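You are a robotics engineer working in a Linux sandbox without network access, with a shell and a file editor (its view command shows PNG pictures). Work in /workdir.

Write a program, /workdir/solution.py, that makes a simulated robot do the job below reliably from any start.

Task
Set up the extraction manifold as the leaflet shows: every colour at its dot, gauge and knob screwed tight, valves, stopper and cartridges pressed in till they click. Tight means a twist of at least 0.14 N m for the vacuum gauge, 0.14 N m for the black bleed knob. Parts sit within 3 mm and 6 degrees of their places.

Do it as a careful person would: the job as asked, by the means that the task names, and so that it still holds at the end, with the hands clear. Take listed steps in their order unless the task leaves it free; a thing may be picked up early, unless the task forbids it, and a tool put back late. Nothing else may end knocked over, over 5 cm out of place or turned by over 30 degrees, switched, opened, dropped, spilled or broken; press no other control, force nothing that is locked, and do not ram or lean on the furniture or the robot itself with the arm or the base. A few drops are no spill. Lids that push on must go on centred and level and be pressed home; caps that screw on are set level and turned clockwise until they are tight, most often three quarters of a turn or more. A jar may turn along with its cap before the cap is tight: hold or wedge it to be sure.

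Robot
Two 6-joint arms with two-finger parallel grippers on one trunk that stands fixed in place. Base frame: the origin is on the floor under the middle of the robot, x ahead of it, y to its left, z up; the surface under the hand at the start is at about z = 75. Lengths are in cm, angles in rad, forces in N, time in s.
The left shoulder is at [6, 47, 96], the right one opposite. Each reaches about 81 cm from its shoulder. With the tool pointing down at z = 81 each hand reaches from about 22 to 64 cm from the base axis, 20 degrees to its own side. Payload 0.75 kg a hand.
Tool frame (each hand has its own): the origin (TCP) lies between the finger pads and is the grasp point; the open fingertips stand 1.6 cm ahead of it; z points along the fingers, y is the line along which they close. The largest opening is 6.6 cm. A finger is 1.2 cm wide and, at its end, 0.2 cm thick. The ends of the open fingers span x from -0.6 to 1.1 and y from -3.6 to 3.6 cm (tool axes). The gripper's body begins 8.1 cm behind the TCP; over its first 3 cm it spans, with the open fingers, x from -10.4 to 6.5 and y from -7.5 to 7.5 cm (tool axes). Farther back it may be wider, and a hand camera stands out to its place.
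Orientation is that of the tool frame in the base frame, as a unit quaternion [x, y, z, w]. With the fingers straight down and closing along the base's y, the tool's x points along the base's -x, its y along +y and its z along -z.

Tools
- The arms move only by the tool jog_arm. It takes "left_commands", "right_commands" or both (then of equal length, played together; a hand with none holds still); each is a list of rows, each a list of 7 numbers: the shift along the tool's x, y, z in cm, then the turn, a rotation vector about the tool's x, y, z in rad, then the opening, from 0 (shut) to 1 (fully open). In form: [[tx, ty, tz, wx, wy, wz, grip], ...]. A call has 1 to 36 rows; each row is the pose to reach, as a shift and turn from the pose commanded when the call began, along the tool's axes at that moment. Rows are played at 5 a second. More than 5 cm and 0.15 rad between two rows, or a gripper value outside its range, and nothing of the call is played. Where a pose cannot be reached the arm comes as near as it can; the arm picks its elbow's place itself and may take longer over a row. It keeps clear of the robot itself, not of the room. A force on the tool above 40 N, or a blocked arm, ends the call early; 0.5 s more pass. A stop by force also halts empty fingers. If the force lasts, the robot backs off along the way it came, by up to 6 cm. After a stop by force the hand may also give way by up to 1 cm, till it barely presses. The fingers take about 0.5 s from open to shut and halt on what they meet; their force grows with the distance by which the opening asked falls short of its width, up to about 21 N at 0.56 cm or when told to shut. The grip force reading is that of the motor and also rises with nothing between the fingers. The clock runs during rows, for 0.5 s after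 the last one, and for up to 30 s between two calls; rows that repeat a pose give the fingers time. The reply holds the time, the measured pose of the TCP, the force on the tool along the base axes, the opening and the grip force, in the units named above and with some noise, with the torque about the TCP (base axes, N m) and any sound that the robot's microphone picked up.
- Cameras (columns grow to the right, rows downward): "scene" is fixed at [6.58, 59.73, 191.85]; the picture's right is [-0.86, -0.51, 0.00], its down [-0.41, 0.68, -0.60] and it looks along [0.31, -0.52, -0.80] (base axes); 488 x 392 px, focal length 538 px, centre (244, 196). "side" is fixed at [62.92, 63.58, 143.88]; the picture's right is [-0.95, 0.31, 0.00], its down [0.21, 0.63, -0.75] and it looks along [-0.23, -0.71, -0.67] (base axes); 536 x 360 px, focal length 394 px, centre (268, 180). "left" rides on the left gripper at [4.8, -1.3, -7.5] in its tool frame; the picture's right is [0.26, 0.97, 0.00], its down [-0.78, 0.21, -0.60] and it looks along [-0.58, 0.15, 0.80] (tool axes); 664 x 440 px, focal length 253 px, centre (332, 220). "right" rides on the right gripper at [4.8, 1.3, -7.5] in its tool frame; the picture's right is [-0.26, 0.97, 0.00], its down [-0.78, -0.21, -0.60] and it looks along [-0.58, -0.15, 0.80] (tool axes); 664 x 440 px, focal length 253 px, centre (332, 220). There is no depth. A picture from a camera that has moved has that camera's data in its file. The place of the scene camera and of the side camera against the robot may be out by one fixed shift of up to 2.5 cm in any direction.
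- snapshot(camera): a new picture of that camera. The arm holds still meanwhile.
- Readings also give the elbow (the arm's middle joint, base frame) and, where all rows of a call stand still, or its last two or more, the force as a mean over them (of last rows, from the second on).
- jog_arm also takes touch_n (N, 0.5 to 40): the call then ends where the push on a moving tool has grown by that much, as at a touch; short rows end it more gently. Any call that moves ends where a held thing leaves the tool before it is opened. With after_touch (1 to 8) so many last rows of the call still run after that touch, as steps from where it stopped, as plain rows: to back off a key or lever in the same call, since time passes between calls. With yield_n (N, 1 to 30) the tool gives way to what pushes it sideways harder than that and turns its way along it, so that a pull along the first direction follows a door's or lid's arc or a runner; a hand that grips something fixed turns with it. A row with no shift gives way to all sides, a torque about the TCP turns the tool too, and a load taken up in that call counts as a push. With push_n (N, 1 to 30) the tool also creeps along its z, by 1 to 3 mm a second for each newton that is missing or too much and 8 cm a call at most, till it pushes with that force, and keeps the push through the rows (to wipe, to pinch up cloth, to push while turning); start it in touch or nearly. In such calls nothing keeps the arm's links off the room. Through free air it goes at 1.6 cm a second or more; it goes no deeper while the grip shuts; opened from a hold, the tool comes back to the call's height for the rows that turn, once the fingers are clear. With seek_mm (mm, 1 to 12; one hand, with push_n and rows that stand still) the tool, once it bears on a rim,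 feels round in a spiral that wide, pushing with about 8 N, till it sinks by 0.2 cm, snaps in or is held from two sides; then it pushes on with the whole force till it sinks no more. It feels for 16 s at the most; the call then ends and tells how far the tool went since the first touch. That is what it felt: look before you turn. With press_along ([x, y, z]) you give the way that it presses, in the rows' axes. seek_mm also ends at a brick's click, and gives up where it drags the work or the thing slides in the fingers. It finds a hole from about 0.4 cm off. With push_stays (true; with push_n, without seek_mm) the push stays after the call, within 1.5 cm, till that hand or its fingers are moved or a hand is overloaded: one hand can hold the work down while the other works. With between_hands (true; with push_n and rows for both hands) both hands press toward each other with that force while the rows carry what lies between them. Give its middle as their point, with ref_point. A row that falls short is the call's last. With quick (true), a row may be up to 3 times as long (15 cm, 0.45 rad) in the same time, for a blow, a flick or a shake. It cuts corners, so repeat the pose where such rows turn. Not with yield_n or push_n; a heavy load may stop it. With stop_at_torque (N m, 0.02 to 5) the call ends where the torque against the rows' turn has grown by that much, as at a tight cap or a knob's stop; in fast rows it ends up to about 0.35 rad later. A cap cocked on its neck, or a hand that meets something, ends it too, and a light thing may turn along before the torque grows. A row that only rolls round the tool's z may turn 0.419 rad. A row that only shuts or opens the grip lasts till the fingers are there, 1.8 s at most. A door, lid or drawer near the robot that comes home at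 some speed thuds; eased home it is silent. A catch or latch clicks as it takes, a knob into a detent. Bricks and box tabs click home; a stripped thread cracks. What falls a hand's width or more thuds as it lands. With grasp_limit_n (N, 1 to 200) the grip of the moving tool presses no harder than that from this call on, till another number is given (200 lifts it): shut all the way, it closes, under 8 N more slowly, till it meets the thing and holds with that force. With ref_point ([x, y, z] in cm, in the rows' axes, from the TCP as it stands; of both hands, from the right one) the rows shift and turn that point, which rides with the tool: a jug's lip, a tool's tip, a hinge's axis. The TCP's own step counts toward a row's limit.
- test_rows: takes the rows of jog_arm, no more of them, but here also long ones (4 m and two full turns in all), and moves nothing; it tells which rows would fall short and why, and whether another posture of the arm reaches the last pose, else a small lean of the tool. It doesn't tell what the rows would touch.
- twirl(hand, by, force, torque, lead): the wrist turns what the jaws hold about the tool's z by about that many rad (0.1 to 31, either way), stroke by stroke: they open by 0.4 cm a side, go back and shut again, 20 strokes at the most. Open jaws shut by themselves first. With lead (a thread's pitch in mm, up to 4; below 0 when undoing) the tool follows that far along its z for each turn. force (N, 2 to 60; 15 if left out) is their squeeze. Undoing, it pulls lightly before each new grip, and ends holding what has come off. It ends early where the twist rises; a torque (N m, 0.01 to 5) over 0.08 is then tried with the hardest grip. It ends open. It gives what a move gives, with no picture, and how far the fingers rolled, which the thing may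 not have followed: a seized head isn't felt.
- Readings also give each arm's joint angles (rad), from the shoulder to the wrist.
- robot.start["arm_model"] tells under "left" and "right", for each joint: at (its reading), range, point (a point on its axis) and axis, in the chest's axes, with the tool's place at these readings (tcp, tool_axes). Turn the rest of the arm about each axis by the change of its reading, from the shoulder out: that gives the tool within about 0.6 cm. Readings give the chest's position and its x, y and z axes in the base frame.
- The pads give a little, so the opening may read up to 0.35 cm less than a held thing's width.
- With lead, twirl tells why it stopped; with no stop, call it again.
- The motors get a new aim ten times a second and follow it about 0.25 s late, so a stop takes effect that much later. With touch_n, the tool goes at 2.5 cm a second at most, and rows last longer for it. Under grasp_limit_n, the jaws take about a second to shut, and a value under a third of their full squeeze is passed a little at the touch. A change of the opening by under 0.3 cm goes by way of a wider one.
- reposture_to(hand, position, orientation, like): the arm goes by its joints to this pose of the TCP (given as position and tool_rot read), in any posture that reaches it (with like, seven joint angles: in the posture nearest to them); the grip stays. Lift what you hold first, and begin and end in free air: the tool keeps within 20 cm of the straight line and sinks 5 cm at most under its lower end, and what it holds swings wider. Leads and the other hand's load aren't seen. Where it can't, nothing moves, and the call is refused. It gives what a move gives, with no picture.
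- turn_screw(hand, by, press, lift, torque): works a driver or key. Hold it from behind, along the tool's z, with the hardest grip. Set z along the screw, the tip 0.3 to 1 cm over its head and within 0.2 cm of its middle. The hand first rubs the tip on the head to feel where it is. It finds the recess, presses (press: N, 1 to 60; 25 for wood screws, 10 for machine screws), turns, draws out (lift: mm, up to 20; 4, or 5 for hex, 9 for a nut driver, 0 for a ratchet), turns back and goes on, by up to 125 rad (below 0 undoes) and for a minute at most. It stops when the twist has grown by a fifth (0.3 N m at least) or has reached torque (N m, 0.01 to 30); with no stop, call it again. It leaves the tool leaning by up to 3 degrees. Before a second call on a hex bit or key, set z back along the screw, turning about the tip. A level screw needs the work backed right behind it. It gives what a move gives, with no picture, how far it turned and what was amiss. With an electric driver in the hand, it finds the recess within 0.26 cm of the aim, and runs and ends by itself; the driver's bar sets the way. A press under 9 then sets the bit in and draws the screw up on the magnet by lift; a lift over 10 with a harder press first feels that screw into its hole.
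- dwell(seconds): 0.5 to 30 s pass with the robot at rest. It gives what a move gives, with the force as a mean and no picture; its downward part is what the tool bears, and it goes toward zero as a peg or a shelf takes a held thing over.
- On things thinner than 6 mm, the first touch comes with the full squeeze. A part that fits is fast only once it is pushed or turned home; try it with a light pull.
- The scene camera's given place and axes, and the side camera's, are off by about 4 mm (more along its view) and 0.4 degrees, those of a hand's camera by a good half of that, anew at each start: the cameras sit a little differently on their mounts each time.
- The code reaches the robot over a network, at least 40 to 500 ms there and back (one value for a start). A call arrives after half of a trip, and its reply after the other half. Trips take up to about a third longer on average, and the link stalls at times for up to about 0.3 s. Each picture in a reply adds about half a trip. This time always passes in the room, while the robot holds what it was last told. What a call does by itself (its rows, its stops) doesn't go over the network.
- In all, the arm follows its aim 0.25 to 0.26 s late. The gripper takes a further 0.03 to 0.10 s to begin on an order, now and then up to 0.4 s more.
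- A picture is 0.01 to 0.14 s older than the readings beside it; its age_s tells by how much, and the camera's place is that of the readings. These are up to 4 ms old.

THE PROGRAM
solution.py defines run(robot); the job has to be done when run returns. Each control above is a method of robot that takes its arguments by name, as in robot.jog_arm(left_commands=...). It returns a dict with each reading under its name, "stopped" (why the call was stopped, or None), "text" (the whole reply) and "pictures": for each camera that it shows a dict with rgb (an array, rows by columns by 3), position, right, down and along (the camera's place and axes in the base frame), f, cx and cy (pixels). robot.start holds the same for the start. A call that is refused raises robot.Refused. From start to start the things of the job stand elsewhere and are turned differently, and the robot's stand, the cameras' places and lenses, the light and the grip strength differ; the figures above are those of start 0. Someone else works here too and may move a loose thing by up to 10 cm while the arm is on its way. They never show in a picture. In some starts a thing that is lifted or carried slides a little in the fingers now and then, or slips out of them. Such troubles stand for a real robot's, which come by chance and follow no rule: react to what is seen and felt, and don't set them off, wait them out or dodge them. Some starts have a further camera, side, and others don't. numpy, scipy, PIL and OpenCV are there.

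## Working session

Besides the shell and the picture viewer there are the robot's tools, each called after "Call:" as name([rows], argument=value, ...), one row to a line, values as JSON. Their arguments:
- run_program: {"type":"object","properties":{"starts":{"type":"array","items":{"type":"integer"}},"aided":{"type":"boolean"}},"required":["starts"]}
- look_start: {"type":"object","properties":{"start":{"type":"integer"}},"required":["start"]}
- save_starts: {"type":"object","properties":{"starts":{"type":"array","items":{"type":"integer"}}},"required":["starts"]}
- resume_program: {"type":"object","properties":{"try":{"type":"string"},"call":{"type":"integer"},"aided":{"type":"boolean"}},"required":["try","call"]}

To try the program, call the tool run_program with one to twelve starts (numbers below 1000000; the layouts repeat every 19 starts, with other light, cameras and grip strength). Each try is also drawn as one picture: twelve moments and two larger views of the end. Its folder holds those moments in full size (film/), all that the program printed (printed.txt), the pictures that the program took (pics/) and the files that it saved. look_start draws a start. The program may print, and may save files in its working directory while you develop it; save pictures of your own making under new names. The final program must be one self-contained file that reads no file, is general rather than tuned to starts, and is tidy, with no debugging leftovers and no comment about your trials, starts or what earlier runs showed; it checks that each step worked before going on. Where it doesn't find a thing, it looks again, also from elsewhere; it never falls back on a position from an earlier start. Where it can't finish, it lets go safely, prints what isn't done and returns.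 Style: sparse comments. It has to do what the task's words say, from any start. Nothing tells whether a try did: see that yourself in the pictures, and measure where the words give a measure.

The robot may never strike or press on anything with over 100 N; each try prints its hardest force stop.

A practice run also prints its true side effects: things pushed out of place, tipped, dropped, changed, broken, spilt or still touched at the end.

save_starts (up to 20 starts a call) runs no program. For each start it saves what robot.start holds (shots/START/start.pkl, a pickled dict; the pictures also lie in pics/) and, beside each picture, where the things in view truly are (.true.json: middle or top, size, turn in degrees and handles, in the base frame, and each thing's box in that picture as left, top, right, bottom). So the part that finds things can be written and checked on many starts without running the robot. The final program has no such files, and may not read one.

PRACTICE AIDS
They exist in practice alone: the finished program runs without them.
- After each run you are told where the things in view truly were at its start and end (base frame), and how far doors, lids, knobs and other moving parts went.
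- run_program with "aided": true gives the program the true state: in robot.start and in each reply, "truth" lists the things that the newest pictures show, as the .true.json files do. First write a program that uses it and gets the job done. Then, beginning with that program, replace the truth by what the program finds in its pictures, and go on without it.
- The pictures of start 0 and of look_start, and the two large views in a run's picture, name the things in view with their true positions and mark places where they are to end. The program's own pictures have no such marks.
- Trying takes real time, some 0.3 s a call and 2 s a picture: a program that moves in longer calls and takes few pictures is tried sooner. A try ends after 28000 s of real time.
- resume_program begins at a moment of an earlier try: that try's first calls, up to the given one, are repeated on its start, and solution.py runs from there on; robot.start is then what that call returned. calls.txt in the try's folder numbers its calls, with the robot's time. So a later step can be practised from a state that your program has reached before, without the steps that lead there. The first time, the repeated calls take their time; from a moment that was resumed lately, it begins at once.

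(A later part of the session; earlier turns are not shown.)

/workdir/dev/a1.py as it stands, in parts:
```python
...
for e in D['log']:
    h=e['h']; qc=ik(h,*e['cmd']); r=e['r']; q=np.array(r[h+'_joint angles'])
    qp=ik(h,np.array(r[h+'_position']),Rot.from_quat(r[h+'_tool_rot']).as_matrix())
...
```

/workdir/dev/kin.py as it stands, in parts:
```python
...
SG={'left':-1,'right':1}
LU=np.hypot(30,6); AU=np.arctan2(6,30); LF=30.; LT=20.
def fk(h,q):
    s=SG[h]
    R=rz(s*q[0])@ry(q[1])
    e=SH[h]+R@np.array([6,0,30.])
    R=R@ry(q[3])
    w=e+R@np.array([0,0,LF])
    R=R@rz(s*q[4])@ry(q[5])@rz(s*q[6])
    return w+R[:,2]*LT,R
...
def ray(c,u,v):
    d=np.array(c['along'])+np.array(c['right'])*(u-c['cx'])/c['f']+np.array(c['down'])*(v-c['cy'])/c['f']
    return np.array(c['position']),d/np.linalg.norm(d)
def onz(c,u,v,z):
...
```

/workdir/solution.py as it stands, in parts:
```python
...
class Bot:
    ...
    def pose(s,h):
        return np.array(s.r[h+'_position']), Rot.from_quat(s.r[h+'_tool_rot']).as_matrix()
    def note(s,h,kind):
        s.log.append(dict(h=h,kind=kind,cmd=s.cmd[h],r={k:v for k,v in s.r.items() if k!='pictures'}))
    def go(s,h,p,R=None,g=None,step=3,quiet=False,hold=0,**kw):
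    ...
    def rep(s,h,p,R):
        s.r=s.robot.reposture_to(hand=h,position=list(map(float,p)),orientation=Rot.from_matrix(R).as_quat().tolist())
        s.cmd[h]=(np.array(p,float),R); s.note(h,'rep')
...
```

Call:
run_program(starts=[0])

```text
start 0: the program ran to its end; ended at 87 s after 75 calls; force stops 0; side effects: none; picture: runs/006_start0/film.png
truly, at the start (base frame, cm): glass vacuum chamber middle [37.6, -6.0, 80.5], turned 60.0 degrees; white tube rack middle [64.5, -13.2, 79.3], turned 87.0 degrees; manifold lid middle [65.0, 11.6, 76.7], turned -91.0 degrees; red banded collection tube middle [60.8, 28.5, 79.8], turned -90.0 degrees; yellow banded collection tube middle [49.4, 28.5, 79.8], turned -90.0 degrees; green banded collection tube middle [64.6, 28.5, 79.8], turned -90.0 degrees; blue banded collection tube middle [53.2, 28.5, 79.8], turned -90.0 degrees; purple banded collection tube middle [57.0, 28.5, 79.8], turned -90.0 degrees; red flow valve middle [51.8, -33.0, 77.4], turned -90.0 degrees; red banded sorbent cartridge middle [65.1, -40.5, 78.8], turned -90.0 degrees; yellow flow valve middle [63.2, -33.0, 77.4], turned -90.0 degrees; yellow banded sorbent cartridge middle [57.5, -40.5, 78.8], turned -90.0 degrees; green flow valve middle [48.0, -33.0, 77.4], turned -90.0 degrees; green banded sorbent cartridge middle [53.7, -40.5, 78.8], turned -90.0 degrees; blue flow valve middle [67.0, -33.0, 77.4], turned -90.0 degrees; blue banded sorbent cartridge middle [61.3, -40.5, 78.8], turned -90.0 degrees
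truly, at the end (base frame, cm): glass vacuum chamber middle [37.6, -6.0, 80.5], turned 60.0 degrees; white tube rack middle [64.5, -13.2, 79.3], turned 87.0 degrees; manifold lid middle [65.0, 11.6, 76.7], turned -91.0 degrees; red banded collection tube middle [60.8, 28.5, 79.8], turned -90.0 degrees; yellow banded collection tube middle [49.4, 28.5, 79.8], turned -90.0 degrees; green banded collection tube middle [64.6, 28.5, 79.8], turned -90.0 degrees; blue banded collection tube middle [53.2, 28.5, 79.8], turned -90.0 degrees; purple banded collection tube middle [57.0, 28.5, 79.8], turned -90.0 degrees; red flow valve middle [51.8, -33.0, 77.4], turned -90.0 degrees; red banded sorbent cartridge middle [65.1, -40.5, 78.8], turned -90.0 degrees; yellow flow valve middle [63.2, -33.0, 77.4], turned -90.0 degrees; yellow banded sorbent cartridge middle [57.5, -40.5, 78.8], turned -90.0 degrees; green flow valve middle [48.0, -33.0, 77.4], turned -90.0 degrees; green banded sorbent cartridge middle [53.7, -40.5, 78.8], turned -90.0 degrees; blue flow valve middle [67.0, -33.0, 77.4], turned -90.0 degrees; blue banded sorbent cartridge middle [61.3, -40.5, 78.8], turned -90.0 degrees
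2.19 -3.25]
s [-0.1  0.   0.2] [ 0.03 -0.05  0.05] [ -2  10 -13   0   7  -2] [5.9, -8.8, 3.2] [-0.17 -1.47 -2.85]
s [-0.2  0.   0.2] [-0.07  0.03 -0.2 ] [-2  9 -3 -1  1 -3] [8.1, -10.9, 4.1] [-0.61 -1.89 -3.66]
s [-0.2  0.1  0.2] [-0.14  0.09 -0.46] [-1 14 -2  0  0 -1] [7.4, -12.9, 4.0] [ 0.28 -1.88 -3.94]
s [-0.2  0.2  0.2] [-0.15  0.1  -0.47] [ 0 17 -8  0  2  0] [8.6, -13.6, 2.6] [-0.11 -1.15 -3.79]
s [-0.2  0.3  0.2] [-0.21  0.22 -0.73] [ 1 21 -6  1  3  0] [8.9, -15.1, 3.2] [ 0.21 -1.5  -4.28]
s [-0.2  0.4  0.2] [-0.21  0.23 -0.73] [  2  25 -12   1   6   3] [8.7, -15.5, 3.1] [ 0.42 -1.57 -4.42]
s [-0.2  0.5  0.2] [-0.19  0.41 -1.03] [  1  29 -10   0   6   0] [11.7, -17.4, 2.5] [-0.42 -1.23 -4.86]
s [-0.2  0.6  0.2] [-0.19  0.42 -1.03] [  2  33 -17   0   9   1] [10.1, -16.8, 1.9] [ 0.14 -0.9  -4.4 ]
s [-0.2  0.7  0.2] [-0.25  0.54 -1.15] [  3  33 -13  -1   8   4] [10.7, -19.2, 1.2] [ 0.53 -0.56 -4.72]
s [-0.2  0.8  0.2] [-0.23  0.66 -1.21] [  2  33 -11  -1   5   3] [11.1, -18.0, 2.5] [ 0.06 -1.25 -4.97]
s [-0.2  0.7  0.2] [-0.22  0.66 -1.2 ] [ 1 29 -5 -1  3  2] [11.3, -17.8, 2.1] [-0.09 -1.06 -4.85]
s [-0.2  0.6  0.2] [-0.22  0.66 -1.18] [ 0 25  2 -1  1  1] [1.9, -4.3, -2.2] [ 0.3   1.14 -0.3 ]
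s [-0.2  0.5  0.2] [-0.22  0.66 -1.15] [-2 20  9  1 -3 -3] [3.4, -4.8, -2.1] [-0.17  1.11 -0.56]
s [-0.2  0.4  0.2] [-0.18  0.62 -1.06] [-2 16 15 -1 -7 -1] [-1.4, 2.9, -5.4] [-0.16  2.68  2.09]
s [-0.2  0.3  0.2] [-0.12  0.44 -0.73] [-3 13  9  0 -5 -3] [-2.3, 5.0, -4.5] [-0.37  2.13  2.21]
s [-0.2  0.2  0.2] [-0.15  0.37 -0.61] [ -2   6  16   0 -11  -3] [-4.2, 6.1, -4.2] [0.2  1.94 2.48]
s [-0.2  0.1  0.2] [-0.15  0.24 -0.36] [-2  5 11  0 -6 -3] [-3.9, 8.7, -4.8] [-0.63  2.25  3.06]
s [-0.2  0.   0.2] [-0.17  0.15 -0.14] [-2 -1 13  0 -8 -3] [-4.5, 9.6, -4.8] [-0.63  2.29  3.33]
dwell [-0.2  0.   0.2] [-0.14  0.11 -0.06] [-2  1  6  0 -3 -3] [-3.4, 6.4, -2.8] [-0.21  1.25  2.07]
up [0. 0. 6.] [-0.14  0.07  6.43] [  2 -21  24  -1 -16   1] [-10.0, 15.5, -6.5] [0.18 2.03 4.15]
dwell [0. 0. 6.] [-0.12  0.04  6.5 ] [  2 -18  15  -1 -11   1] [-9.0, 14.3, -5.5] [0.07 1.6  3.64]
dwell [0. 0. 6.] [-0.1   0.03  6.49] [  2 -17  13  -1 -10   1] [-7.7, 12.0, -4.3] [0.11 1.16 2.96]
dwell [0. 0. 6.] [-0.09  0.02  6.47] [  1 -14   8   0  -7   0] [-6.1, 8.3, -2.5] [0.47 0.52 1.94]
slowdown [0. 0. 0.] [ 0.03 -0.13 -0.34] [  1  15 -16   0   9   0] [6.5, -11.6, 3.1] [ 0.31 -1.41 -3.32]
slowup [0. 0. 6.] [-0.05  0.01  6.51] [  1 -13   7  -1  -7   2] [-10.8, 16.5, -8.1] [0.24 2.72 4.67]
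```

```bash
cd /workdir; head -28 $(ls -d runs/* | tail -1)/printed.txt
```

```text
left to [ 34.   2. 100.] err [0.13 0.14 0.65] [-5.3, 9.1, -1.1] None
left to [34.  2. 96.] err [0.1  0.04 0.13] [4.2, -7.7, 4.0] None
start [0. 0. 0.] [0.1  0.04 0.13] [-1  2 -8 -2  7  2] [4.2, -7.7, 4.0] [ 0.28 -1.87 -2.71]
dwell [0. 0. 0.] [ 0.09  0.02 -0.01] [-1  2 -4 -2  3  3] [3.7, -6.5, 3.1] [ 0.14 -1.36 -2.15]
dwell [0. 0. 0.] [ 0.06  0.02 -0.04] [-1  2 -2 -2  1  3] [2.4, -5.4, 1.9] [ 0.45 -0.82 -1.56]
s [ 0.   0.  -0.1] [ 0.06  0.01 -0.04] [ 0  2 -6 -2  5  3] [1.1, -2.8, 1.8] [ 0.24 -0.66 -0.84]
s [ 0.   0.  -0.2] [ 0.09 -0.05 -0.05] [ -1   3 -10  -1   5   3] [2.1, -4.4, 2.5] [ 0.25 -1.05 -1.45]
s [ 0.   0.  -0.3] [ 0.08 -0.07 -0.18] [  0   3 -10  -1   5   3] [4.7, -8.0, 3.7] [ 0.1  -1.68 -2.69]
s [ 0.   0.  -0.4] [ 0.08 -0.07 -0.23] [  0   3 -11  -1   6   3] [5.1, -8.2, 3.7] [-0.03 -1.68 -2.76]
s [ 0.   0.  -0.5] [ 0.07  0.   -0.44] [ 0  3 -7 -2  5  3] [4.8, -8.8, 4.5] [ 0.27 -2.15 -3.12]
s [ 0.   0.  -0.6] [ 0.07  0.   -0.46] [ 0  3 -9 -2  8  3] [2.0, -3.5, 2.4] [ 0.04 -0.97 -1.23]
s [ 0.   0.  -0.2] [ 0.06  0.02 -0.46] [-1  2  5 -2 -6  3] [-0.9, 1.7, -1.1] [-0.05  0.26  0.39]
s [0.  0.  0.2] [0.05 0.04 0.  ] [-1  2  3 -1 -2  3] [-6.3, 10.3, -5.3] [-0.05  2.51  3.71]
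s [0.  0.  0.6] [0.03 0.06 0.31] [ 0  4  3 -2 -2  1] [-5.4, 9.8, -4.4] [-0.33  2.01  3.24]
s [0. 0. 1.] [0.03 0.05 0.68] [ 0  4  4 -2 -2  2] [-5.7, 8.8, -5.2] [0.08 2.39 3.29]
s [0.  0.  1.4] [0.   0.1  0.84] [ -1   2  15  -1 -10   1] [-6.0, 7.7, -4.9] [0.46 2.19 3.01]
s [0.  0.  1.8] [-0.01  0.09  1.34] [-1  2 12 -1 -7  1] [-5.2, 8.9, -5.8] [-0.16  2.65  3.38]
s [0.  0.  2.2] [0.04 0.01 1.91] [ 0  1  8 -2 -8  2] [-6.8, 10.4, -4.6] [0.11 1.88 3.31]
s [0.  0.  2.6] [0.03 0.   2.59] [ 0 -1  2 -1 -3  2] [-8.3, 11.6, -6.2] [0.46 2.64 4.06]
s [0. 0. 3.] [0.02 0.01 3.  ] [ 0 -2  3 -1 -3  2] [-8.0, 12.5, -6.6] [0.09 2.73 4.18]
s [0.  0.  3.4] [0.03 0.03 3.46] [ 0 -2  2 -1 -1  1] [-8.2, 12.5, -6.0] [0.2  2.37 3.97]
s [0.  0.  3.5] [0.01 0.05 3.6 ] [ 0 -6  6 -2 -4  2] [-7.8, 13.7, -6.4] [-0.33  2.55  4.23]
s [0.  0.  3.6] [0.01 0.05 3.63] [ 0 -6 10 -2 -7  2] [-8.0, 13.3, -5.9] [-0.15  2.28  4.02]
s [0.  0.  3.7] [0.01 0.06 3.8 ] [ 0 -6  7 -2 -5  2] [-8.2, 12.5, -6.2] [0.17 2.42 3.98]
s [0.  0.  3.8] [0.01 0.03 3.87] [ 0 -5  6 -2 -5  2] [-8.0, 13.3, -6.8] [-0.16  2.71  4.23]
s [0.  0.  3.4] [ 0.04 -0.02  3.86] [ 0 -4 -9 -2  5  2] [4.7, -6.2, 4.9] [-0.39 -2.   -2.42]
s [0. 0. 3.] [ 0.02 -0.02  3.28] [ 1 -1 -8 -2  5  2] [5.1, -7.0, 4.3] [-0.34 -1.74 -2.47]
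s [0.  0.  2.6] [-0.01 -0.01  2.64] [ 1  1 -4 -2  3  3] [5.2, -8.5, 4.4] [ 0.05 -1.78 -2.76]
```

```bash
cd /workdir; sed -n 29,53p runs/006_start0/printed.txt | cut -c1-80
```

```text
s [0.  0.  2.2] [-0.01 -0.02  2.27] [ 1  2 -6 -2  5  3] [5.7, -8.7, 4.3] [-0.12 
s [0.  0.  1.8] [ 0.03 -0.05  1.92] [ 0  2 -7 -1  4  2] [5.6, -7.8, 4.4] [-0.33 
s [0.  0.  1.4] [-0.02  0.    1.26] [ 1  3 -1 -3  1  3] [6.4, -9.7, 3.6] [-0.16 
s [0. 0. 1.] [ 0.   -0.01  0.86] [ 1  4 -2 -3  2  3] [6.2, -10.1, 4.3] [ 0.01 -1
s [0.  0.  0.6] [ 0.   -0.05  0.49] [ 1  3 -2 -2  0  3] [5.4, -8.9, 3.5] [ 0.03 
s [0.  0.  0.2] [ 0.03 -0.01  0.06] [ 0  2  1 -2 -2  2] [4.5, -9.0, 4.1] [ 0.5  
s [0.1 0.  0.2] [ 0.03 -0.02  0.03] [ 2  0  6 -2 -5  4] [-2.0, 2.7, -0.7] [0.12 
s [0.2 0.  0.2] [ 0.13 -0.05  0.2 ] [ 2 -1  3 -1 -3  1] [-6.1, 10.5, -3.3] [-0.2
s [0.3 0.  0.2] [ 0.19 -0.01  0.22] [ 2 -4  7 -1 -4  1] [-4.6, 6.1, -2.1] [0.32 
s [0.4 0.  0.2] [ 0.2  -0.01  0.22] [ 4 -7 11 -1 -6  3] [-3.5, 5.5, -2.1] [-0.01
s [0.5 0.  0.2] [0.3  0.02 0.23] [ 3 -8 13 -1 -7  3] [-7.9, 11.3, -5.5] [0.32 2.
s [0.6 0.  0.2] [0.41 0.01 0.5 ] [  3 -12  11  -1  -5   3] [-9.5, 14.0, -5.4] [0
s [0.7 0.  0.2] [ 0.5  -0.03  0.71] [  4 -15   9  -1  -5   3] [-10.7, 15.4, -5.9
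s [0.8 0.  0.2] [ 0.57 -0.02  0.79] [  5 -18  12  -2  -7   4] [-10.5, 15.6, -5.0
s [0.7 0.  0.2] [ 0.58 -0.02  0.82] [  3 -15   5  -2  -3   2] [-10.4, 16.3, -4.8
s [0.6 0.  0.2] [ 0.58 -0.02  0.81] [  1 -12   1  -2  -1   1] [-0.2, 0.4, 2.1] [
s [0.5 0.  0.2] [ 0.58 -0.01  0.79] [  0 -10  -3  -2   0  -1] [1.0, -0.3, 3.1] [
s [0.4 0.  0.2] [ 0.53 -0.04  0.78] [ -1  -5 -10  -1   5  -2] [-0.9, 3.0, 0.3] [
s [0.3 0.  0.2] [0.45 0.03 0.6 ] [-3 -4 -6  1  3 -4] [5.0, -5.9, 4.6] [-0.54 -2.
s [0.2 0.  0.2] [ 0.38 -0.04  0.54] [ -3  -1 -10   1   4  -3] [3.9, -6.0, 5.1] [
s [0.1 0.  0.2] [0.26 0.   0.31] [-3  2 -6  1  2 -2] [5.4, -7.0, 2.8] [-0.42 -1.
s [0.  0.  0.2] [0.17 0.06 0.06] [-3  6 -7  0  5 -4] [6.8, -8.4, 4.7] [-0.68 -2.
s [-0.1  0.   0.2] [ 0.03 -0.05  0.05] [ -2  10 -13   0   7  -2] [5.9, -8.8, 3.2
s [-0.2  0.   0.2] [-0.07  0.03 -0.2 ] [-2  9 -3 -1  1 -3] [8.1, -10.9, 4.1] [-0
s [-0.2  0.1  0.2] [-0.14  0.09 -0.46] [-1 14 -2  0  0 -1] [7.4, -12.9, 4.0] [ 0
```

```bash
cd /workdir; sed -i 's/LU=np.hypot(30,6); AU=np.arctan2(6,30)/LU=np.hypot(30,5.955); AU=np.arctan2(5.955,30)/; s/np.array(\[6,0,30.\])/np.array([5.955,0,30.])/' dev/kin.py
cat > dev/p1_motion.py <<'EOF'
"""Sets up the extraction manifold: knob and gauge, rack, tubes, lid, valves and stopper, cartridges."""
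import cv2
import numpy as np
from scipy.optimize import least_squares
from scipy.spatial.transform import Rotation

UP = np.array([0., 0., 1.])
UPPER, BEND, FORE, HAND = np.hypot(30, 5.955), np.arctan2(5.955, 30), 30., 20.
ROLL_LIMIT = 2.95
FULL_OPEN = 6.6


class Trouble(Exception):
    pass


# ---------------------------------------------------------------- geometry

def unit(v):
    return v / np.linalg.norm(v, axis=-1, keepdims=True)


def wrap(a):
    return (a + np.pi) % (2 * np.pi) - np.pi


def spin(w):
    return Rotation.from_rotvec(w).as_matrix()


def unspin(R):
    return Rotation.from_matrix(R).as_rotvec()


def rot_y(a):
    c, s = np.cos(a), np.sin(a)
    return np.array([[c, 0, s], [0, 1, 0], [-s, 0, c]])


def rot_z(a):
    c, s = np.cos(a), np.sin(a)
    return np.array([[c, -s, 0], [s, c, 0], [0, 0, 1]])


def frame(p=(0, 0, 0), R=np.eye(3)):
    T = np.eye(4)
    T[:3, :3], T[:3, 3] = R, p
    return T


def inv(T):
    return frame(-T[:3, :3].T @ T[:3, 3], T[:3, :3].T)


def at(T, p):
    return np.asarray(p, float) @ T[:3, :3].T + T[:3, 3]


def shifted(T, d):
    return frame(T[:3, 3] + d, T[:3, :3])


def heading(v):
    return np.arctan2(v[1], v[0])


def flat(a):
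    return np.array([np.cos(a), np.sin(a), 0.])


def tool(p, facing, lean=0.):
    """Tool pose with level jaws; the fingers lean from straight down toward the heading `facing`."""
    return frame(p, rot_z(facing) @ rot_y(-lean) @ np.diag([-1., 1., -1.]))


def blend(A, B, t):
    return frame(A[:3, 3] + t * (B[:3, 3] - A[:3, 3]), A[:3, :3] @ spin(t * unspin(A[:3, :3].T @ B[:3, :3])))


# ---------------------------------------------------------------- arms

class Arm:
    """Moves one arm by its readings and leads each joint's command across its friction band."""

    def __init__(self, link, name):
        self.link, self.name = link, name
        start = link.robot.start
        model = start["arm_model"][name]
        self.shoulder = np.round(start["chest position"], 1) + model["point"][1]
        self.sense = np.sign(model["axis"][0][2])
        self.signs = np.array([self.sense, 1, 1, self.sense, 1, self.sense])
        self.grip = 1.
        self.trim = np.zeros((2, 6))
        self.way = np.zeros(6)
        self.forget()

    def read(self, key):
        return self.link.now[f"{self.name}_{key}"]

    @property
    def joints(self):
        return np.delete(self.read("joint angles"), 2) * self.signs

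    @property
    def pose(self):
        by_joints = self.forward(self.joints)
        by_pose = frame(self.read("position"), Rotation.from_quat(self.read("tool_rot")).as_matrix())
        return frame(self.read("position"), blend(by_joints, by_pose, 0.5)[:3, :3])

    def forward(self, q):
        R = rot_z(q[0]) @ rot_y(q[1])
        p = self.shoulder + R @ [UPPER * np.sin(BEND), 0, UPPER * np.cos(BEND)]
        R = R @ rot_y(q[2])
        p = p + R[:, 2] * FORE
        R = R @ rot_z(q[3]) @ rot_y(q[4]) @ rot_z(q[5])
        return frame(p + R[:, 2] * HAND, R)

    def inverse(self, T, roll=0., least_bend=0.42):
        w = T[:3, 3] - T[:3, 2] * HAND - self.shoulder
        d = np.linalg.norm(w)
        bend = (d * d - UPPER ** 2 - FORE ** 2) / (2 * UPPER * FORE)
        if not -0.9 < bend < np.cos(least_bend - BEND):
            return None
        q0, q2 = heading(w), np.arccos(bend) + BEND
        q1 = np.arctan2(np.hypot(w[0], w[1]), w[2]) - np.arccos((UPPER ** 2 + d * d - FORE ** 2) / (2 * UPPER * d)) - BEND
        M = (rot_z(q0) @ rot_y(q1 + q2)).T @ T[:3, :3]
        q5 = roll + wrap(np.arctan2(M[2, 1], -M[2, 0]) - roll)
        return np.array([q0, q1, q2, np.arctan2(M[1, 2], M[0, 2]), np.arccos(np.clip(M[2, 2], -1, 1)), q5])

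    def reaches(self, T, least_bend=0.55):
        q = self.inverse(T, 0., least_bend)
        return q is not None and abs(q[3]) < 1.2 and 0.25 < q[4] < 2.1 and abs(q[5]) < ROLL_LIMIT - 0.1

    def bearing(self, p):
        return heading(np.asarray(p)[:2] - self.shoulder[:2])

    def band(self, q):
        """Joint minus command when the joint has last moved up (row 0) or down (row 1)."""
        out = UPPER * np.sin(q[1] + BEND) + FORE * np.sin(q[1] + q[2])
        return 1e-3 * np.array([[-3, 3, -3, -3, -5, -6], [3, out, 16, 3, 6, 6]]) + self.trim

    def forget(self):
        """After a call that the robot steered itself, the command is known only roughly."""
        self.command = self.joints - self.band(self.joints).mean(0)
        self.lost = np.ones(6, bool)

    def track(self, poses, step=3., turn=0.12):
        """Joint values along straight lines from here through the poses."""
        here, q, out = self.pose, self.joints, []
        for T in poses:
            span = max(np.linalg.norm(T[:3, 3] - here[:3, 3]) / step,
                       np.linalg.norm(unspin(here[:3, :3].T @ T[:3, :3])) / turn)
            n = max(1, int(np.ceil(span - 1e-6)))
            for k in range(1, n + 1):
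                q = self.inverse(blend(here, T, k / n), q[5], 0.3)
                if q is None or abs(q[5]) > ROLL_LIMIT + 0.05:
                    raise Trouble(f"the {self.name} arm cannot reach {np.round(T[:3, 3], 1)}")
                out.append(q)
            here = T
        return out

    def lead(self, path):
        """Commands that make the joints follow the path."""
        q = self.inverse(self.pose, self.joints[5], BEND)
        q = self.joints if q is None else q
        lag, way, anchor, out = q - self.command, self.way.copy(), q.copy(), []
        for target in path:
            moved = np.abs(target - anchor) > [6e-4, 2.5e-3, 1.5e-3, 1e-3, 1e-3, 4e-3]
            way = np.where(moved, np.sign(target - anchor), way)
            low, high = self.band(target)
            short = np.abs(target - q) < 0.02
            edge = np.where(way > 0, np.where(short, np.minimum(lag, low), low),
                            np.where(short, np.maximum(lag, high), high))
            lag = np.where(moved, edge, lag)
            anchor = np.where(moved, target, anchor)
            out.append(anchor - lag)
        return out, way

    def rows(self, commands):
        back, last, out = inv(self.forward(self.command)), np.eye(4), []
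        for q in commands:
            D = back @ self.forward(q)
            span = max(np.linalg.norm(D[:3, 3] - last[:3, 3]) / 4.9,
                       np.linalg.norm(unspin(last[:3, :3].T @ D[:3, :3])) / 0.145)
            n = max(1, int(np.ceil(span)))
            for k in range(1, n + 1):
                M = blend(last, D, k / n)
                out.append([*M[:3, 3].tolist(), *unspin(M[:3, :3]).tolist(), self.grip])
            last = D
        return out

    def follow(self, path, **options):
        """Plays a joint path. Returns why it was stopped, or None."""
        while path:
            n, before = min(len(path), 30), self.joints
            while True:
                commands, way = self.lead(path[:n])
                rows = self.rows(commands)
                if len(rows) <= 36 and abs(path[n - 1][5] - before[5]) < 2.6:
                    break
                n -= 1
            stopped = self.link.call("jog_arm", **{f"{self.name}_commands": rows}, **options)["stopped"]
            if stopped:
                self.forget()
                return stopped
            self.command, self.way = commands[-1], way
            self.learn(np.vstack([before, *path[:n]]))
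            path = path[n:]
        return None

    def learn(self, path):
        q = self.joints
        tail = path[-1] - path[max(0, len(path) - 5)]
        slid = (tail * self.way > 0.03) & (np.abs(q - path[-1]) < 0.07)
        side = (self.way < 0).astype(int)
        miss = q - self.command - self.band(q)[side, np.arange(6)]
        self.command = self.command + miss * (slid & self.lost)
        self.trim[side, np.arange(6)] += 0.3 * np.clip(miss, -0.01, 0.01) * (slid & ~self.lost)
        self.lost &= ~slid

    def move(self, *poses, step=3., **options):
        return self.follow(self.track(poses, step), **options)

    def settle(self, T, side=0.05, height=0.25, tries=6, point=(0, 0, 0)):
        """Goes to T and corrects until a point of the tool is that near to its place."""
        for k in range(tries):
            miss = at(T, point) - at(self.pose, point)
            if np.hypot(*miss[:2]) < side and abs(miss[2]) < height and \
                    np.linalg.norm(unspin(self.pose[:3, :3].T @ T[:3, :3])) < 0.025:
                return True
            self.move(T)
        return False

    def jaws(self, width, **options):
        self.grip = float(np.clip(width / FULL_OPEN, 0, 1))
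        self.link.call("jog_arm", **{f"{self.name}_commands": [[0] * 6 + [self.grip]]}, **options)
        return self.read("opening")

    def steered(self, name, **options):
        reply = self.link.call(name, **options)
        self.forget()
        return reply

    def reposture(self, T):
        q = self.inverse(T)
        self.link.call("reposture_to", hand=self.name, position=T[:3, 3].tolist(),
                       orientation=Rotation.from_matrix(T[:3, :3]).as_quat().tolist(),
                       like=np.insert(q * self.signs, 2, 0.).tolist())
        self.command, self.lost = q, np.zeros(6, bool)


class Link:
    """The robot and its newest readings."""

    def __init__(self, robot):
        self.robot, self.now = robot, robot.start

    def call(self, name, **options):
        self.now = getattr(self.robot, name)(**options)
        return self.now

    def picture(self, camera):
        return self.robot.snapshot(camera=camera)["pictures"][camera]
EOF
cat > dev/dbg.py <<'EOF'
import pickle, time
np.set_printoptions(linewidth=200,suppress=True,precision=2)
LOG=[]; SHOTS=[]; TRUTH={}
_call=Link.call
def _truth(r):
    t=r.get('truth')
    if t:
        for x in (t if isinstance(t,list) else t.get('things',[])): TRUTH[x['name']]=x
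def call(self,name,**o):
    r=_call(self,name,**o); _truth(r)
    LOG.append(dict(name=name,o=o,r={k:v for k,v in r.items() if k!='pictures'}))
    return r
Link.call=call
def picture(self,camera,tag=''):
    r=self.robot.snapshot(camera=camera); _truth(r); p=r['pictures'][camera]
    LOG.append(dict(name='snapshot',o=camera,r={}))
    SHOTS.append(dict(cam=camera,tag=tag,n=len(LOG),pic=p,r={k:v for k,v in self.now.items() if k!='pictures'},truth=r.get('truth')))
    return p
Link.picture=picture
def extra(r):
    import re
    return ' | '.join(l for l in r['text'].split('\n') if not re.match(r'(left|right)_(position|tool_rot|force|ft_torque|opening|grip_force|joint angles|elbow)|chest|clock|truth|(left|right) joints allow',l))
def save(): pickle.dump(dict(log=LOG,shots=SHOTS),open('data.pkl','wb'))
EOF
cat > dev/e4.py <<'EOF'
def run(robot):
  try:
    L=Link(robot); _truth(robot.start)
    left,right=Arm(L,'left'),Arm(L,'right')
    left.reposture(tool([28,45,105],0))
    c=TRUTH['glass vacuum chamber']; C=frame([*c['centre'][:2],75],rot_z(np.radians(c['yaw'])))
    a=right
    def mv(T,tag,**k):
        s=a.move(T,**k); print(tag,'err',a.pose[:3,3]-T[:3,3],unspin(a.pose[:3,:3]@T[:3,:3].T)*1000,((a.joints-a.command)*1000).round(),a.read('force'),s,extra(L.now))
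    # wall nearer to the right shoulder
    P=min((at(C,[0,s*4.6,10.5]) for s in (-1,1)),key=lambda p:np.linalg.norm(p-a.shoulder))
    f=min((np.radians(c['yaw'])+k*np.pi for k in (-1,0,1)),key=lambda f:abs(wrap(f-a.bearing(P))))
    a.reposture(tool([30,-25,102],0.5))
    G=tool(P,f)
    mv(shifted(G,[0,0,7]),'above')
    for k in range(4): mv(shifted(G,[0,0,7]),'corr')
    a.jaws(3.5); L.picture('right')
    mv(G,'down',step=1)
    for k in range(3): mv(G,'corr')
    print('shut',a.jaws(0),a.read('grip_force')); L.picture('right')
    for k in range(1,5):
        mv(tool(P+np.array([-1.5,1.5,0])*k,f),'drag',step=0.7)
    L.picture('scene'); print(TRUTH['glass vacuum chamber'])
    P=a.pose[:3,3]
    for k in range(1,5):
        mv(tool(P,f+0.2*k*np.sign(a.bearing(P)-f)),'turn',step=0.7)
    L.picture('scene'); print(TRUTH['glass vacuum chamber'])
    T=a.pose
    for k in range(1,5):
        mv(shifted(T,[0,0,0.5*k]),'lift',step=0.7)
    L.picture('side'); L.picture('right'); print(TRUTH['glass vacuum chamber'])
    mv(T,'down',step=0.5)
    a.jaws(3.5); mv(shifted(a.pose,[0,0,8]),'up')
  finally: save()
EOF
cat dev/p1_motion.py dev/dbg.py dev/e4.py > solution.py
```

```text
(no output)
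```

Call:
run_program(starts=[0,2,9], aided=true)

```text
start 0: the program ran to its end; ended at 34 s after 34 calls; force stops 0; side effects: none; picture: runs/007_start0/film.png
truly, at the start (base frame, cm): glass vacuum chamber middle [37.6, -6.0, 80.5], turned 60.0 degrees; white tube rack middle [64.5, -13.2, 79.3], turned 87.0 degrees; manifold lid middle [65.0, 11.6, 76.7], turned -91.0 degrees; red banded collection tube middle [60.8, 28.5, 79.8], turned -90.0 degrees; yellow banded collection tube middle [49.4, 28.5, 79.8], turned -90.0 degrees; green banded collection tube middle [64.6, 28.5, 79.8], turned -90.0 degrees; blue banded collection tube middle [53.2, 28.5, 79.8], turned -90.0 degrees; purple banded collection tube middle [57.0, 28.5, 79.8], turned -90.0 degrees; red flow valve middle [51.8, -33.0, 77.4], turned -90.0 degrees; red banded sorbent cartridge middle [65.1, -40.5, 78.8], turned -90.0 degrees; yellow flow valve middle [63.2, -33.0, 77.4], turned -90.0 degrees; yellow banded sorbent cartridge middle [57.5, -40.5, 78.8], turned -90.0 degrees; green flow valve middle [48.0, -33.0, 77.4], turned -90.0 degrees; green banded sorbent cartridge middle [53.7, -40.5, 78.8], turned -90.0 degrees; blue flow valve middle [67.0, -33.0, 77.4], turned -90.0 degrees; blue banded sorbent cartridge middle [61.3, -40.5, 78.8], turned -90.0 degrees
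truly, at the end (base frame, cm): glass vacuum chamber middle [32.6, 1.8, 80.5], turned 93.0 degrees; white tube rack middle [64.5, -13.2, 79.3], turned 87.0 degrees; manifold lid middle [65.0, 11.6, 76.7], turned -91.0 degrees; red banded collection tube middle [60.8, 28.5, 79.8], turned -90.0 degrees; yellow banded collection tube middle [49.4, 28.5, 79.8], turned -90.0 degrees; green banded collection tube middle [64.6, 28.5, 79.8], turned -90.0 degrees; blue banded collection tube middle [53.2, 28.5, 79.8], turned -90.0 degrees; purple banded collection tube middle [57.0, 28.5, 79.8], turned -90.0 degrees; red flow valve middle [51.8, -33.0, 77.4], turned -90.0 degrees; red banded sorbent cartridge middle [65.1, -40.5, 78.8], turned -90.0 degrees; yellow flow valve middle [63.2, -33.0, 77.4], turned -90.0 degrees; yellow banded sorbent cartridge middle [57.5, -40.5, 78.8], turned -90.0 degrees; green flow valve middle [48.0, -33.0, 77.4], turned -90.0 degrees; green banded sorbent cartridge middle [53.7, -40.5, 78.8], turned -90.0 degrees; blue flow valve middle [67.0, -33.0, 77.4], turned -90.0 degrees; blue banded sorbent cartridge middle [61.3, -40.5, 78.8], turned -90.0 degrees
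13 -0.04  0.2 ] [ 5.64 -4.74 -0.09] [-0. 49. -4.  0.  4. -9.] [10.2, 16.2, 1.0] None 
corr err [0.13 0.15 0.02] [-0.65 -2.36 -2.66] [-2. 10.  3. -2.  0. -4.] [-9.0, -14.8, -4.2] None 
down err [-0.05  0.02 -0.17] [-6.78  3.85 -3.82] [ -2.  10. -11.   0.  14.  -2.] [2.6, 3.3, 3.4] None 
corr err [ 0.   -0.11 -0.12] [ 2.54 -1.66  5.15] [ 2. 48. -0.  0.  5. -1.] [9.4, 15.2, -2.8] None 
corr err [ 0.02 -0.04  0.09] [ 2.46  0.59 -2.3 ] [-4.  1. 19.  2. -6. -6.] [-7.8, -12.8, 0.3] None 
corr err [-0.1   0.08  0.02] [-2.58 -2.68 -3.3 ] [-1.  2. 19. -0. -6.  1.] [-7.9, -13.4, -0.4] None 
shut 0.62 20.7
drag err [ 1.1  -0.81  0.02] [-16.78  -9.54 -27.7 ] [-23.   7.  13. -20.   6.   7.] [-4.6, -21.3, -0.2] None 
drag err [ 0.96 -0.67  0.01] [ -6.11  -2.3  -24.83] [-27.   4.  19. -26.  -2.  -1.] [-2.9, -20.3, 0.1] None 
drag err [ 0.89 -0.64 -0.01] [ -6.45   6.33 -31.15] [-32.   4.  19. -22.   2.   1.] [-1.4, -22.8, 0.3] None 
drag err [ 1.1  -0.62 -0.01] [-18.63 -15.77 -17.95] [-27.   8.  12. -21.   6.   3.] [-1.5, -22.2, 1.3] None 
{'name': 'glass vacuum chamber', 'centre': [32.8, -0.6, 80.6], 'size': [34.0, 9.8, 11.0], 'yaw': 61.0, 'tilt': 1, 'foot_top_z': [75.0, 86.1]}
turn err [ 0.07 -0.12  0.01] [  5.02   0.11 -27.72] [-0. 48.  7.  0. -1. 30.] [8.1, 19.8, -1.8] None 
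turn err [-0.05 -0.12 -0.01] [ -7.49  -3.89 -38.01] [-13.   4.  18.  -4.  -2.  51.] [-5.5, -18.0, 0.2] None 
turn err [ 0.15 -0.09  0.  ] [  2.63   8.06 -59.56] [-4.  6. 18.  5. 10. 62.] [-10.4, -19.2, 5.5] None 
turn err [ 0.17  0.08 -0.01] [  1.48  -7.21 -44.84] [-15.   7.  13.  -2.   8.  61.] [-6.8, -20.4, 0.2] None 
{'name': 'glass vacuum chamber', 'centre': [33.4, 0.3, 80.5], 'size': [34.0, 9.8, 11.0], 'yaw': 73.0, 'tilt': 0, 'foot_top_z': [75.0, 86.0]}
lift err [-0.26 -0.09 -0.48] [-11.64   2.63  27.8 ] [-11.  59.  20.  -4.  -5.  37.] [0.5, -2.5, -10.7] None 
lift err [-0.14 -0.28 -0.66] [-14.93  12.13 -20.25] [ 2. 72. 22.  0. -0. 12.] [0.9, 3.5, -13.7] None 
lift err [-0.44 -0.2  -1.04] [-22.76   6.33  -3.19] [-8. 86. 34. -1. -6. 28.] [1.7, 0.9, -17.5] None 
lift err [ 0.03 -0.23 -0.88] [-19.49  11.89   4.01] [-0. 74. 28.  0.  2. 17.] [1.7, 5.8, -13.2] None 
{'name': 'glass vacuum chamber', 'centre': [33.1, 1.4, 81.0], 'size': [34.0, 9.8, 11.0], 'yaw': 90.0, 'tilt': 7, 'foot_top_z': [74.9, 87.0]}
down err [-0.72  0.    0.36] [-10.29   5.19  -1.97] [-2. 67. -3.  1. 26. 10.] [4.4, 9.7, -6.8] None 
up err [-0.06 -0.02  0.26] [ 3.18 -0.76 -0.27] [-1. 48. 17.  1. -5.  0.] [-0.6, 0.0, -6.9] None

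start 2: the program ran to its end; ended at 32 s after 34 calls; force stops 0; side effects: none; picture: runs/007_start2/film.png
truly, at the start (base frame, cm): glass vacuum chamber middle [41.7, -18.2, 80.5], turned -111.0 degrees; white tube rack middle [66.6, -23.7, 79.3], turned -91.0 degrees; manifold lid middle [63.0, 1.2, 76.7], turned -95.0 degrees; red banded collection tube middle [60.8, 18.5, 79.8], turned -90.0 degrees; yellow banded collection tube middle [49.4, 18.5, 79.8], turned -90.0 degrees; green banded collection tube middle [64.6, 18.5, 79.8], turned -90.0 degrees; blue banded collection tube middle [53.2, 18.5, 79.8], turned -90.0 degrees; purple banded collection tube middle [57.0, 18.5, 79.8], turned -90.0 degrees; red flow valve middle [51.8, -43.0, 77.4], turned -90.0 degrees; red banded sorbent cartridge middle [65.1, -50.5, 78.8], turned -90.0 degrees; yellow flow valve middle [63.2, -43.0, 77.4], turned -90.0 degrees; yellow banded sorbent cartridge middle [57.5, -50.5, 78.8], turned -90.0 degrees; green flow valve middle [48.0, -43.0, 77.4], turned -90.0 degrees; green banded sorbent cartridge middle [53.7, -50.5, 78.8], turned -90.0 degrees; blue flow valve middle [67.0, -43.0, 77.4], turned -90.0 degrees; blue banded sorbent cartridge middle [61.3, -50.5, 78.8], turned -90.0 degrees
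truly, at the end (base frame, cm): glass vacuum chamber middle [36.1, -10.5, 80.5], turned -78.0 degrees; white tube rack middle [66.6, -23.7, 79.3], turned -91.0 degrees; manifold lid middle [63.0, 1.2, 76.7], turned -95.0 degrees; red banded collection tube middle [60.8, 18.5, 79.8], turned -90.0 degrees; yellow banded collection tube middle [49.4, 18.5, 79.8], turned -90.0 degrees; green banded collection tube middle [64.6, 18.5, 79.8], turned -90.0 degrees; blue banded collection tube middle [53.2, 18.5, 79.8], turned -90.0 degrees; purple banded collection tube middle [57.0, 18.5, 79.8], turned -90.0 degrees; red flow valve middle [51.8, -43.0, 77.4], turned -90.0 degrees; red banded sorbent cartridge middle [65.1, -50.5, 78.8], turned -90.0 degrees; yellow flow valve middle [63.2, -43.0, 77.4], turned -90.0 degrees; yellow banded sorbent cartridge middle [57.5, -50.5, 78.8], turned -90.0 degrees; green flow valve middle [48.0, -43.0, 77.4], turned -90.0 degrees; green banded sorbent cartridge middle [53.7, -50.5, 78.8], turned -90.0 degrees; blue flow valve middle [67.0, -43.0, 77.4], turned -90.0 degrees; blue banded sorbent cartridge middle [61.3, -50.5, 78.8], turned -90.0 degrees
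-0.19 -0.2 ] [-7.86  4.19 -6.18] [-5.  4. -2. -0. -2. -1.] [1.6, 0.1, 2.7] None 
corr err [0.01 0.17 0.42] [ 8.39 -3.35  8.54] [-4. 39.  8. -0. 12. -3.] [-1.1, -1.1, -5.5] None 
down err [ 0.04 -0.15 -0.07] [0.39 2.49 0.09] [ -1.   3.   1.   5.   4. -12.] [2.6, 2.5, 4.6] None 
corr err [-0.03 -0.09 -0.16] [-3.2   0.88 -6.67] [-3.  5. 18.  3. -6. -3.] [-7.4, -9.2, 0.1] None 
corr err [ 0.01  0.05 -0.04] [-0.49  0.5  -1.47] [-3.  5. 15. -3. -5.  7.] [-9.1, -9.1, -1.1] None 
corr err [-0.09 -0.02 -0.14] [-7.28  7.29  1.92] [ 4.  8. -5. -3.  1.  4.] [-0.5, 1.5, 3.3] None 
shut 0.61 21.5
drag err [ 0.69 -0.88 -0.13] [-13.74  -5.61 -27.4 ] [-22.  46.  -1. -20.   6.  10.] [10.5, 1.6, -3.9] None 
drag err [ 0.16 -0.05  0.13] [  7.56   2.27 -24.88] [-13.  44.  16. -13.   6.  12.] [-1.5, -6.6, -12.2] None 
drag err [ 0.8  -0.94 -0.1 ] [-18.87  -8.53 -24.82] [-28.   4.  20. -18.   0.  13.] [-3.6, -18.6, 1.0] None 
drag err [ 0.75 -0.48 -0.1 ] [ -8.5   -6.13 -20.42] [-25.  11.  12. -15.   5.  12.] [-5.2, -18.6, -1.0] None 
{'name': 'glass vacuum chamber', 'centre': [36.4, -12.8, 80.5], 'size': [34.0, 9.8, 11.0], 'yaw': -114.0, 'tilt': 0, 'foot_top_z': [75.0, 86.0]}
turn err [-0.04  0.08 -0.01] [  3.78   9.06 -40.96] [-0. 12. -6. -2. 10. 37.] [0.7, 2.7, 7.3] None 
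turn err [-0.1   0.16 -0.02] [ -0.05  -2.94 -44.28] [-8. 46. -4. -0.  6. 60.] [10.3, 11.4, -4.2] None 
turn err [ 0.24 -0.6  -0.02] [ -7.38   5.5  -45.9 ] [-9. 42.  1. -2.  1. 45.] [3.7, 0.8, -6.8] None 
turn err [ 0.06 -0.22 -0.01] [ -3.08   2.05 -49.25] [-19.   3.  17.  -2.   9.  59.] [-7.4, -17.0, 2.4] None 
{'name': 'glass vacuum chamber', 'centre': [36.8, -12.1, 80.5], 'size': [34.0, 9.8, 11.0], 'yaw': -99.0, 'tilt': 0, 'foot_top_z': [75.0, 86.0]}
lift err [-0.2  -0.03 -0.43] [-9.28  5.12 32.05] [-14.  54.  19.  -5.  -4.  33.] [-1.4, -6.8, -12.2] None 
lift err [ 0.03 -0.21 -0.57] [-11.66  12.13 -22.86] [-1. 68. 17. -1. -0. 17.] [-0.9, -2.4, -17.9] None 
lift err [-0.23 -0.19 -0.87] [-24.38  13.17  -1.71] [-11.  64.  18.  -2.   4.  23.] [-1.7, -4.2, -16.0] None 
lift err [-0.1  -0.37 -1.  ] [-27.64  15.48  -4.06] [-0. 68. 14. -8.  2. 25.] [6.8, 8.0, -13.8] None 
{'name': 'glass vacuum chamber', 'centre': [36.1, -11.0, 80.9], 'size': [34.0, 9.8, 11.0], 'yaw': -79.0, 'tilt': 6, 'foot_top_z': [74.9, 86.9]}
down err [-0.54 -0.04  0.11] [-13.81  16.03   7.38] [-6.  3. -5. -2. 29. 25.] [-1.0, -4.9, 18.6] None 
up err [0.   0.04 0.11] [ 6.37 -3.9   2.54] [ -1.  40.  19.  -2. -12.   2.] [-2.0, -1.3, -6.1] None

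start 9: the program ran to its end; ended at 35 s after 34 calls; force stops 0; side effects: none; picture: runs/007_start9/film.png
truly, at the start (base frame, cm): glass vacuum chamber middle [44.5, -9.2, 80.5], turned -94.0 degrees; white tube rack middle [58.5, -14.9, 79.3], turned -94.0 degrees; manifold lid middle [63.8, 13.7, 76.7], turned -87.0 degrees; red banded collection tube middle [60.8, 28.5, 79.8], turned -90.0 degrees; yellow banded collection tube middle [49.4, 28.5, 79.8], turned -90.0 degrees; green banded collection tube middle [64.6, 28.5, 79.8], turned -90.0 degrees; blue banded collection tube middle [53.2, 28.5, 79.8], turned -90.0 degrees; purple banded collection tube middle [57.0, 28.5, 79.8], turned -90.0 degrees; red flow valve middle [51.8, -33.0, 77.4], turned -90.0 degrees; red banded sorbent cartridge middle [65.1, -40.5, 78.8], turned -90.0 degrees; yellow flow valve middle [63.2, -33.0, 77.4], turned -90.0 degrees; yellow banded sorbent cartridge middle [57.5, -40.5, 78.8], turned -90.0 degrees; green flow valve middle [48.0, -33.0, 77.4], turned -90.0 degrees; green banded sorbent cartridge middle [53.7, -40.5, 78.8], turned -90.0 degrees; blue flow valve middle [67.0, -33.0, 77.4], turned -90.0 degrees; blue banded sorbent cartridge middle [61.3, -40.5, 78.8], turned -90.0 degrees
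truly, at the end (base frame, cm): glass vacuum chamber middle [38.7, -1.2, 80.5], turned -51.0 degrees; white tube rack middle [58.5, -14.9, 79.3], turned -94.0 degrees; manifold lid middle [63.8, 13.7, 76.7], turned -87.0 degrees; red banded collection tube middle [60.8, 28.5, 79.8], turned -90.0 degrees; yellow banded collection tube middle [49.4, 28.5, 79.8], turned -90.0 degrees; green banded collection tube middle [64.6, 28.5, 79.8], turned -90.0 degrees; blue banded collection tube middle [53.2, 28.5, 79.8], turned -90.0 degrees; purple banded collection tube middle [57.0, 28.5, 79.8], turned -90.0 degrees; red flow valve middle [51.8, -33.0, 77.4], turned -90.0 degrees; red banded sorbent cartridge middle [65.1, -40.5, 78.8], turned -90.0 degrees; yellow flow valve middle [63.2, -33.0, 77.4], turned -90.0 degrees; yellow banded sorbent cartridge middle [57.5, -40.5, 78.8], turned -90.0 degrees; green flow valve middle [48.0, -33.0, 77.4], turned -90.0 degrees; green banded sorbent cartridge middle [53.7, -40.5, 78.8], turned -90.0 degrees; blue flow valve middle [67.0, -33.0, 77.4], turned -90.0 degrees; blue banded sorbent cartridge middle [61.3, -40.5, 78.8], turned -90.0 degrees
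 0.04 -0.03  0.  ] [ 1.28 -1.26  2.48] [-3.  2. 19.  3. -7.  2.] [-10.9, -12.3, -2.6] None 
corr err [0.1  0.02 0.06] [ 2.01 -0.58  3.16] [-4.  6. 12.  3. -4.  2.] [-10.2, -12.3, -2.0] None 
down err [-0.07 -0.04 -0.03] [-2.03  5.39 -3.37] [ 2.  5. -4. -0. 10. -5.] [1.1, 2.2, 4.5] None 
corr err [-0.02 -0.04 -0.37] [-0.48  1.88 -2.84] [ 2.  9.  3.  3.  1. -5.] [3.0, 3.1, 3.0] None 
corr err [0.07 0.03 0.14] [ 3.54 -6.84 -1.63] [-1. 46. 18.  1. -7. -3.] [-0.4, -1.5, -5.7] None 
corr err [-0.06  0.06  0.22] [-0.38 -2.99 -1.63] [-0.  1. 17. -6. -6. -2.] [-6.3, -7.8, 1.0] None 
shut 0.6 27.0
drag err [ 0.98 -1.22  0.07] [-19.49  -4.92 -15.79] [-25.  -0.  19. -14.  19.  -8.] [-9.7, -24.1, 9.7] None 
drag err [ 1.37 -0.71  0.12] [  3.28 -13.38 -39.04] [-31.  -0.  15. -24.  12.   9.] [-3.8, -18.3, 3.8] None 
drag err [ 1.22 -0.83  0.11] [ -2.44  -2.41 -42.68] [-34.  -1.  13. -27.  -0.  11.] [-1.4, -19.3, 4.5] None 
drag err [ 0.97 -0.55  0.13] [ -3.78   0.42 -43.36] [-32.   3.   8. -29.   5.  17.] [-1.7, -18.5, 1.9] None 
{'name': 'glass vacuum chamber', 'centre': [40.3, -4.2, 80.7], 'size': [34.0, 9.8, 11.0], 'yaw': -96.0, 'tilt': 3, 'foot_top_z': [75.0, 86.4]}
turn err [ 0.19 -0.02  0.04] [ 11.18  11.79 -43.14] [ -6.  53.  -5. -11.   6.  33.] [11.5, 11.4, -0.9] None 
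turn err [ 0.   -0.09  0.04] [ -5.     1.01 -31.67] [-14.  53.  -5.   1.   3.  41.] [9.7, 8.5, -4.4] None 
turn err [-0.21 -0.04  0.04] [ -2.23   2.55 -34.19] [-12.  50.  -2.  -3.  10.  48.] [6.2, 3.7, -9.0] None 
turn err [ 0.42 -0.07  0.03] [  5.18  -1.67 -49.76] [-5.  5. 14.  5.  5. 54.] [-11.3, -16.6, 3.4] None 
{'name': 'glass vacuum chamber', 'centre': [40.2, -2.2, 80.5], 'size': [34.0, 9.8, 11.0], 'yaw': -70.0, 'tilt': 0, 'foot_top_z': [75.0, 86.0]}
lift err [ 0.01 -0.23 -0.34] [-9.62  1.48 30.43] [-5. 57. 19.  0. -4. 26.] [-2.1, -5.6, -14.1] None 
lift err [-0.14  0.02 -0.29] [-10.89   3.41 -11.62] [-11.  66.  12.  -7.   5.   9.] [0.4, -2.9, -12.6] None 
lift err [ 0.01 -0.35 -0.72] [-14.33  15.64  -8.  ] [-3. 79. 12. -3.  4. 20.] [-1.0, -1.8, -16.0] None 
lift err [-0.29 -0.14 -1.13] [-19.71   9.01   9.58] [-9. 98. 20. -0. -6. 13.] [11.8, 13.4, -17.4] None 
{'name': 'glass vacuum chamber', 'centre': [38.7, -1.3, 80.9], 'size': [34.0, 9.8, 11.0], 'yaw': -51.0, 'tilt': 5, 'foot_top_z': [74.9, 86.8]}
down err [-0.28 -0.09  0.31] [-2.93 10.07 -4.79] [ 4. -2. -1.  5. 19. -3.] [-7.5, -7.4, 11.6] None 
up err [0.07 0.04 0.25] [ 5.2  -4.12  0.31] [-1. 49. 14. -1. -6. -1.] [-0.1, -1.7, -7.0] None
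```

```bash
cd /workdir; ls runs
```

```text
002_start6
003_start0
004_start0
005_start0
006_start0
007_start0
007_start2
007_start9
```

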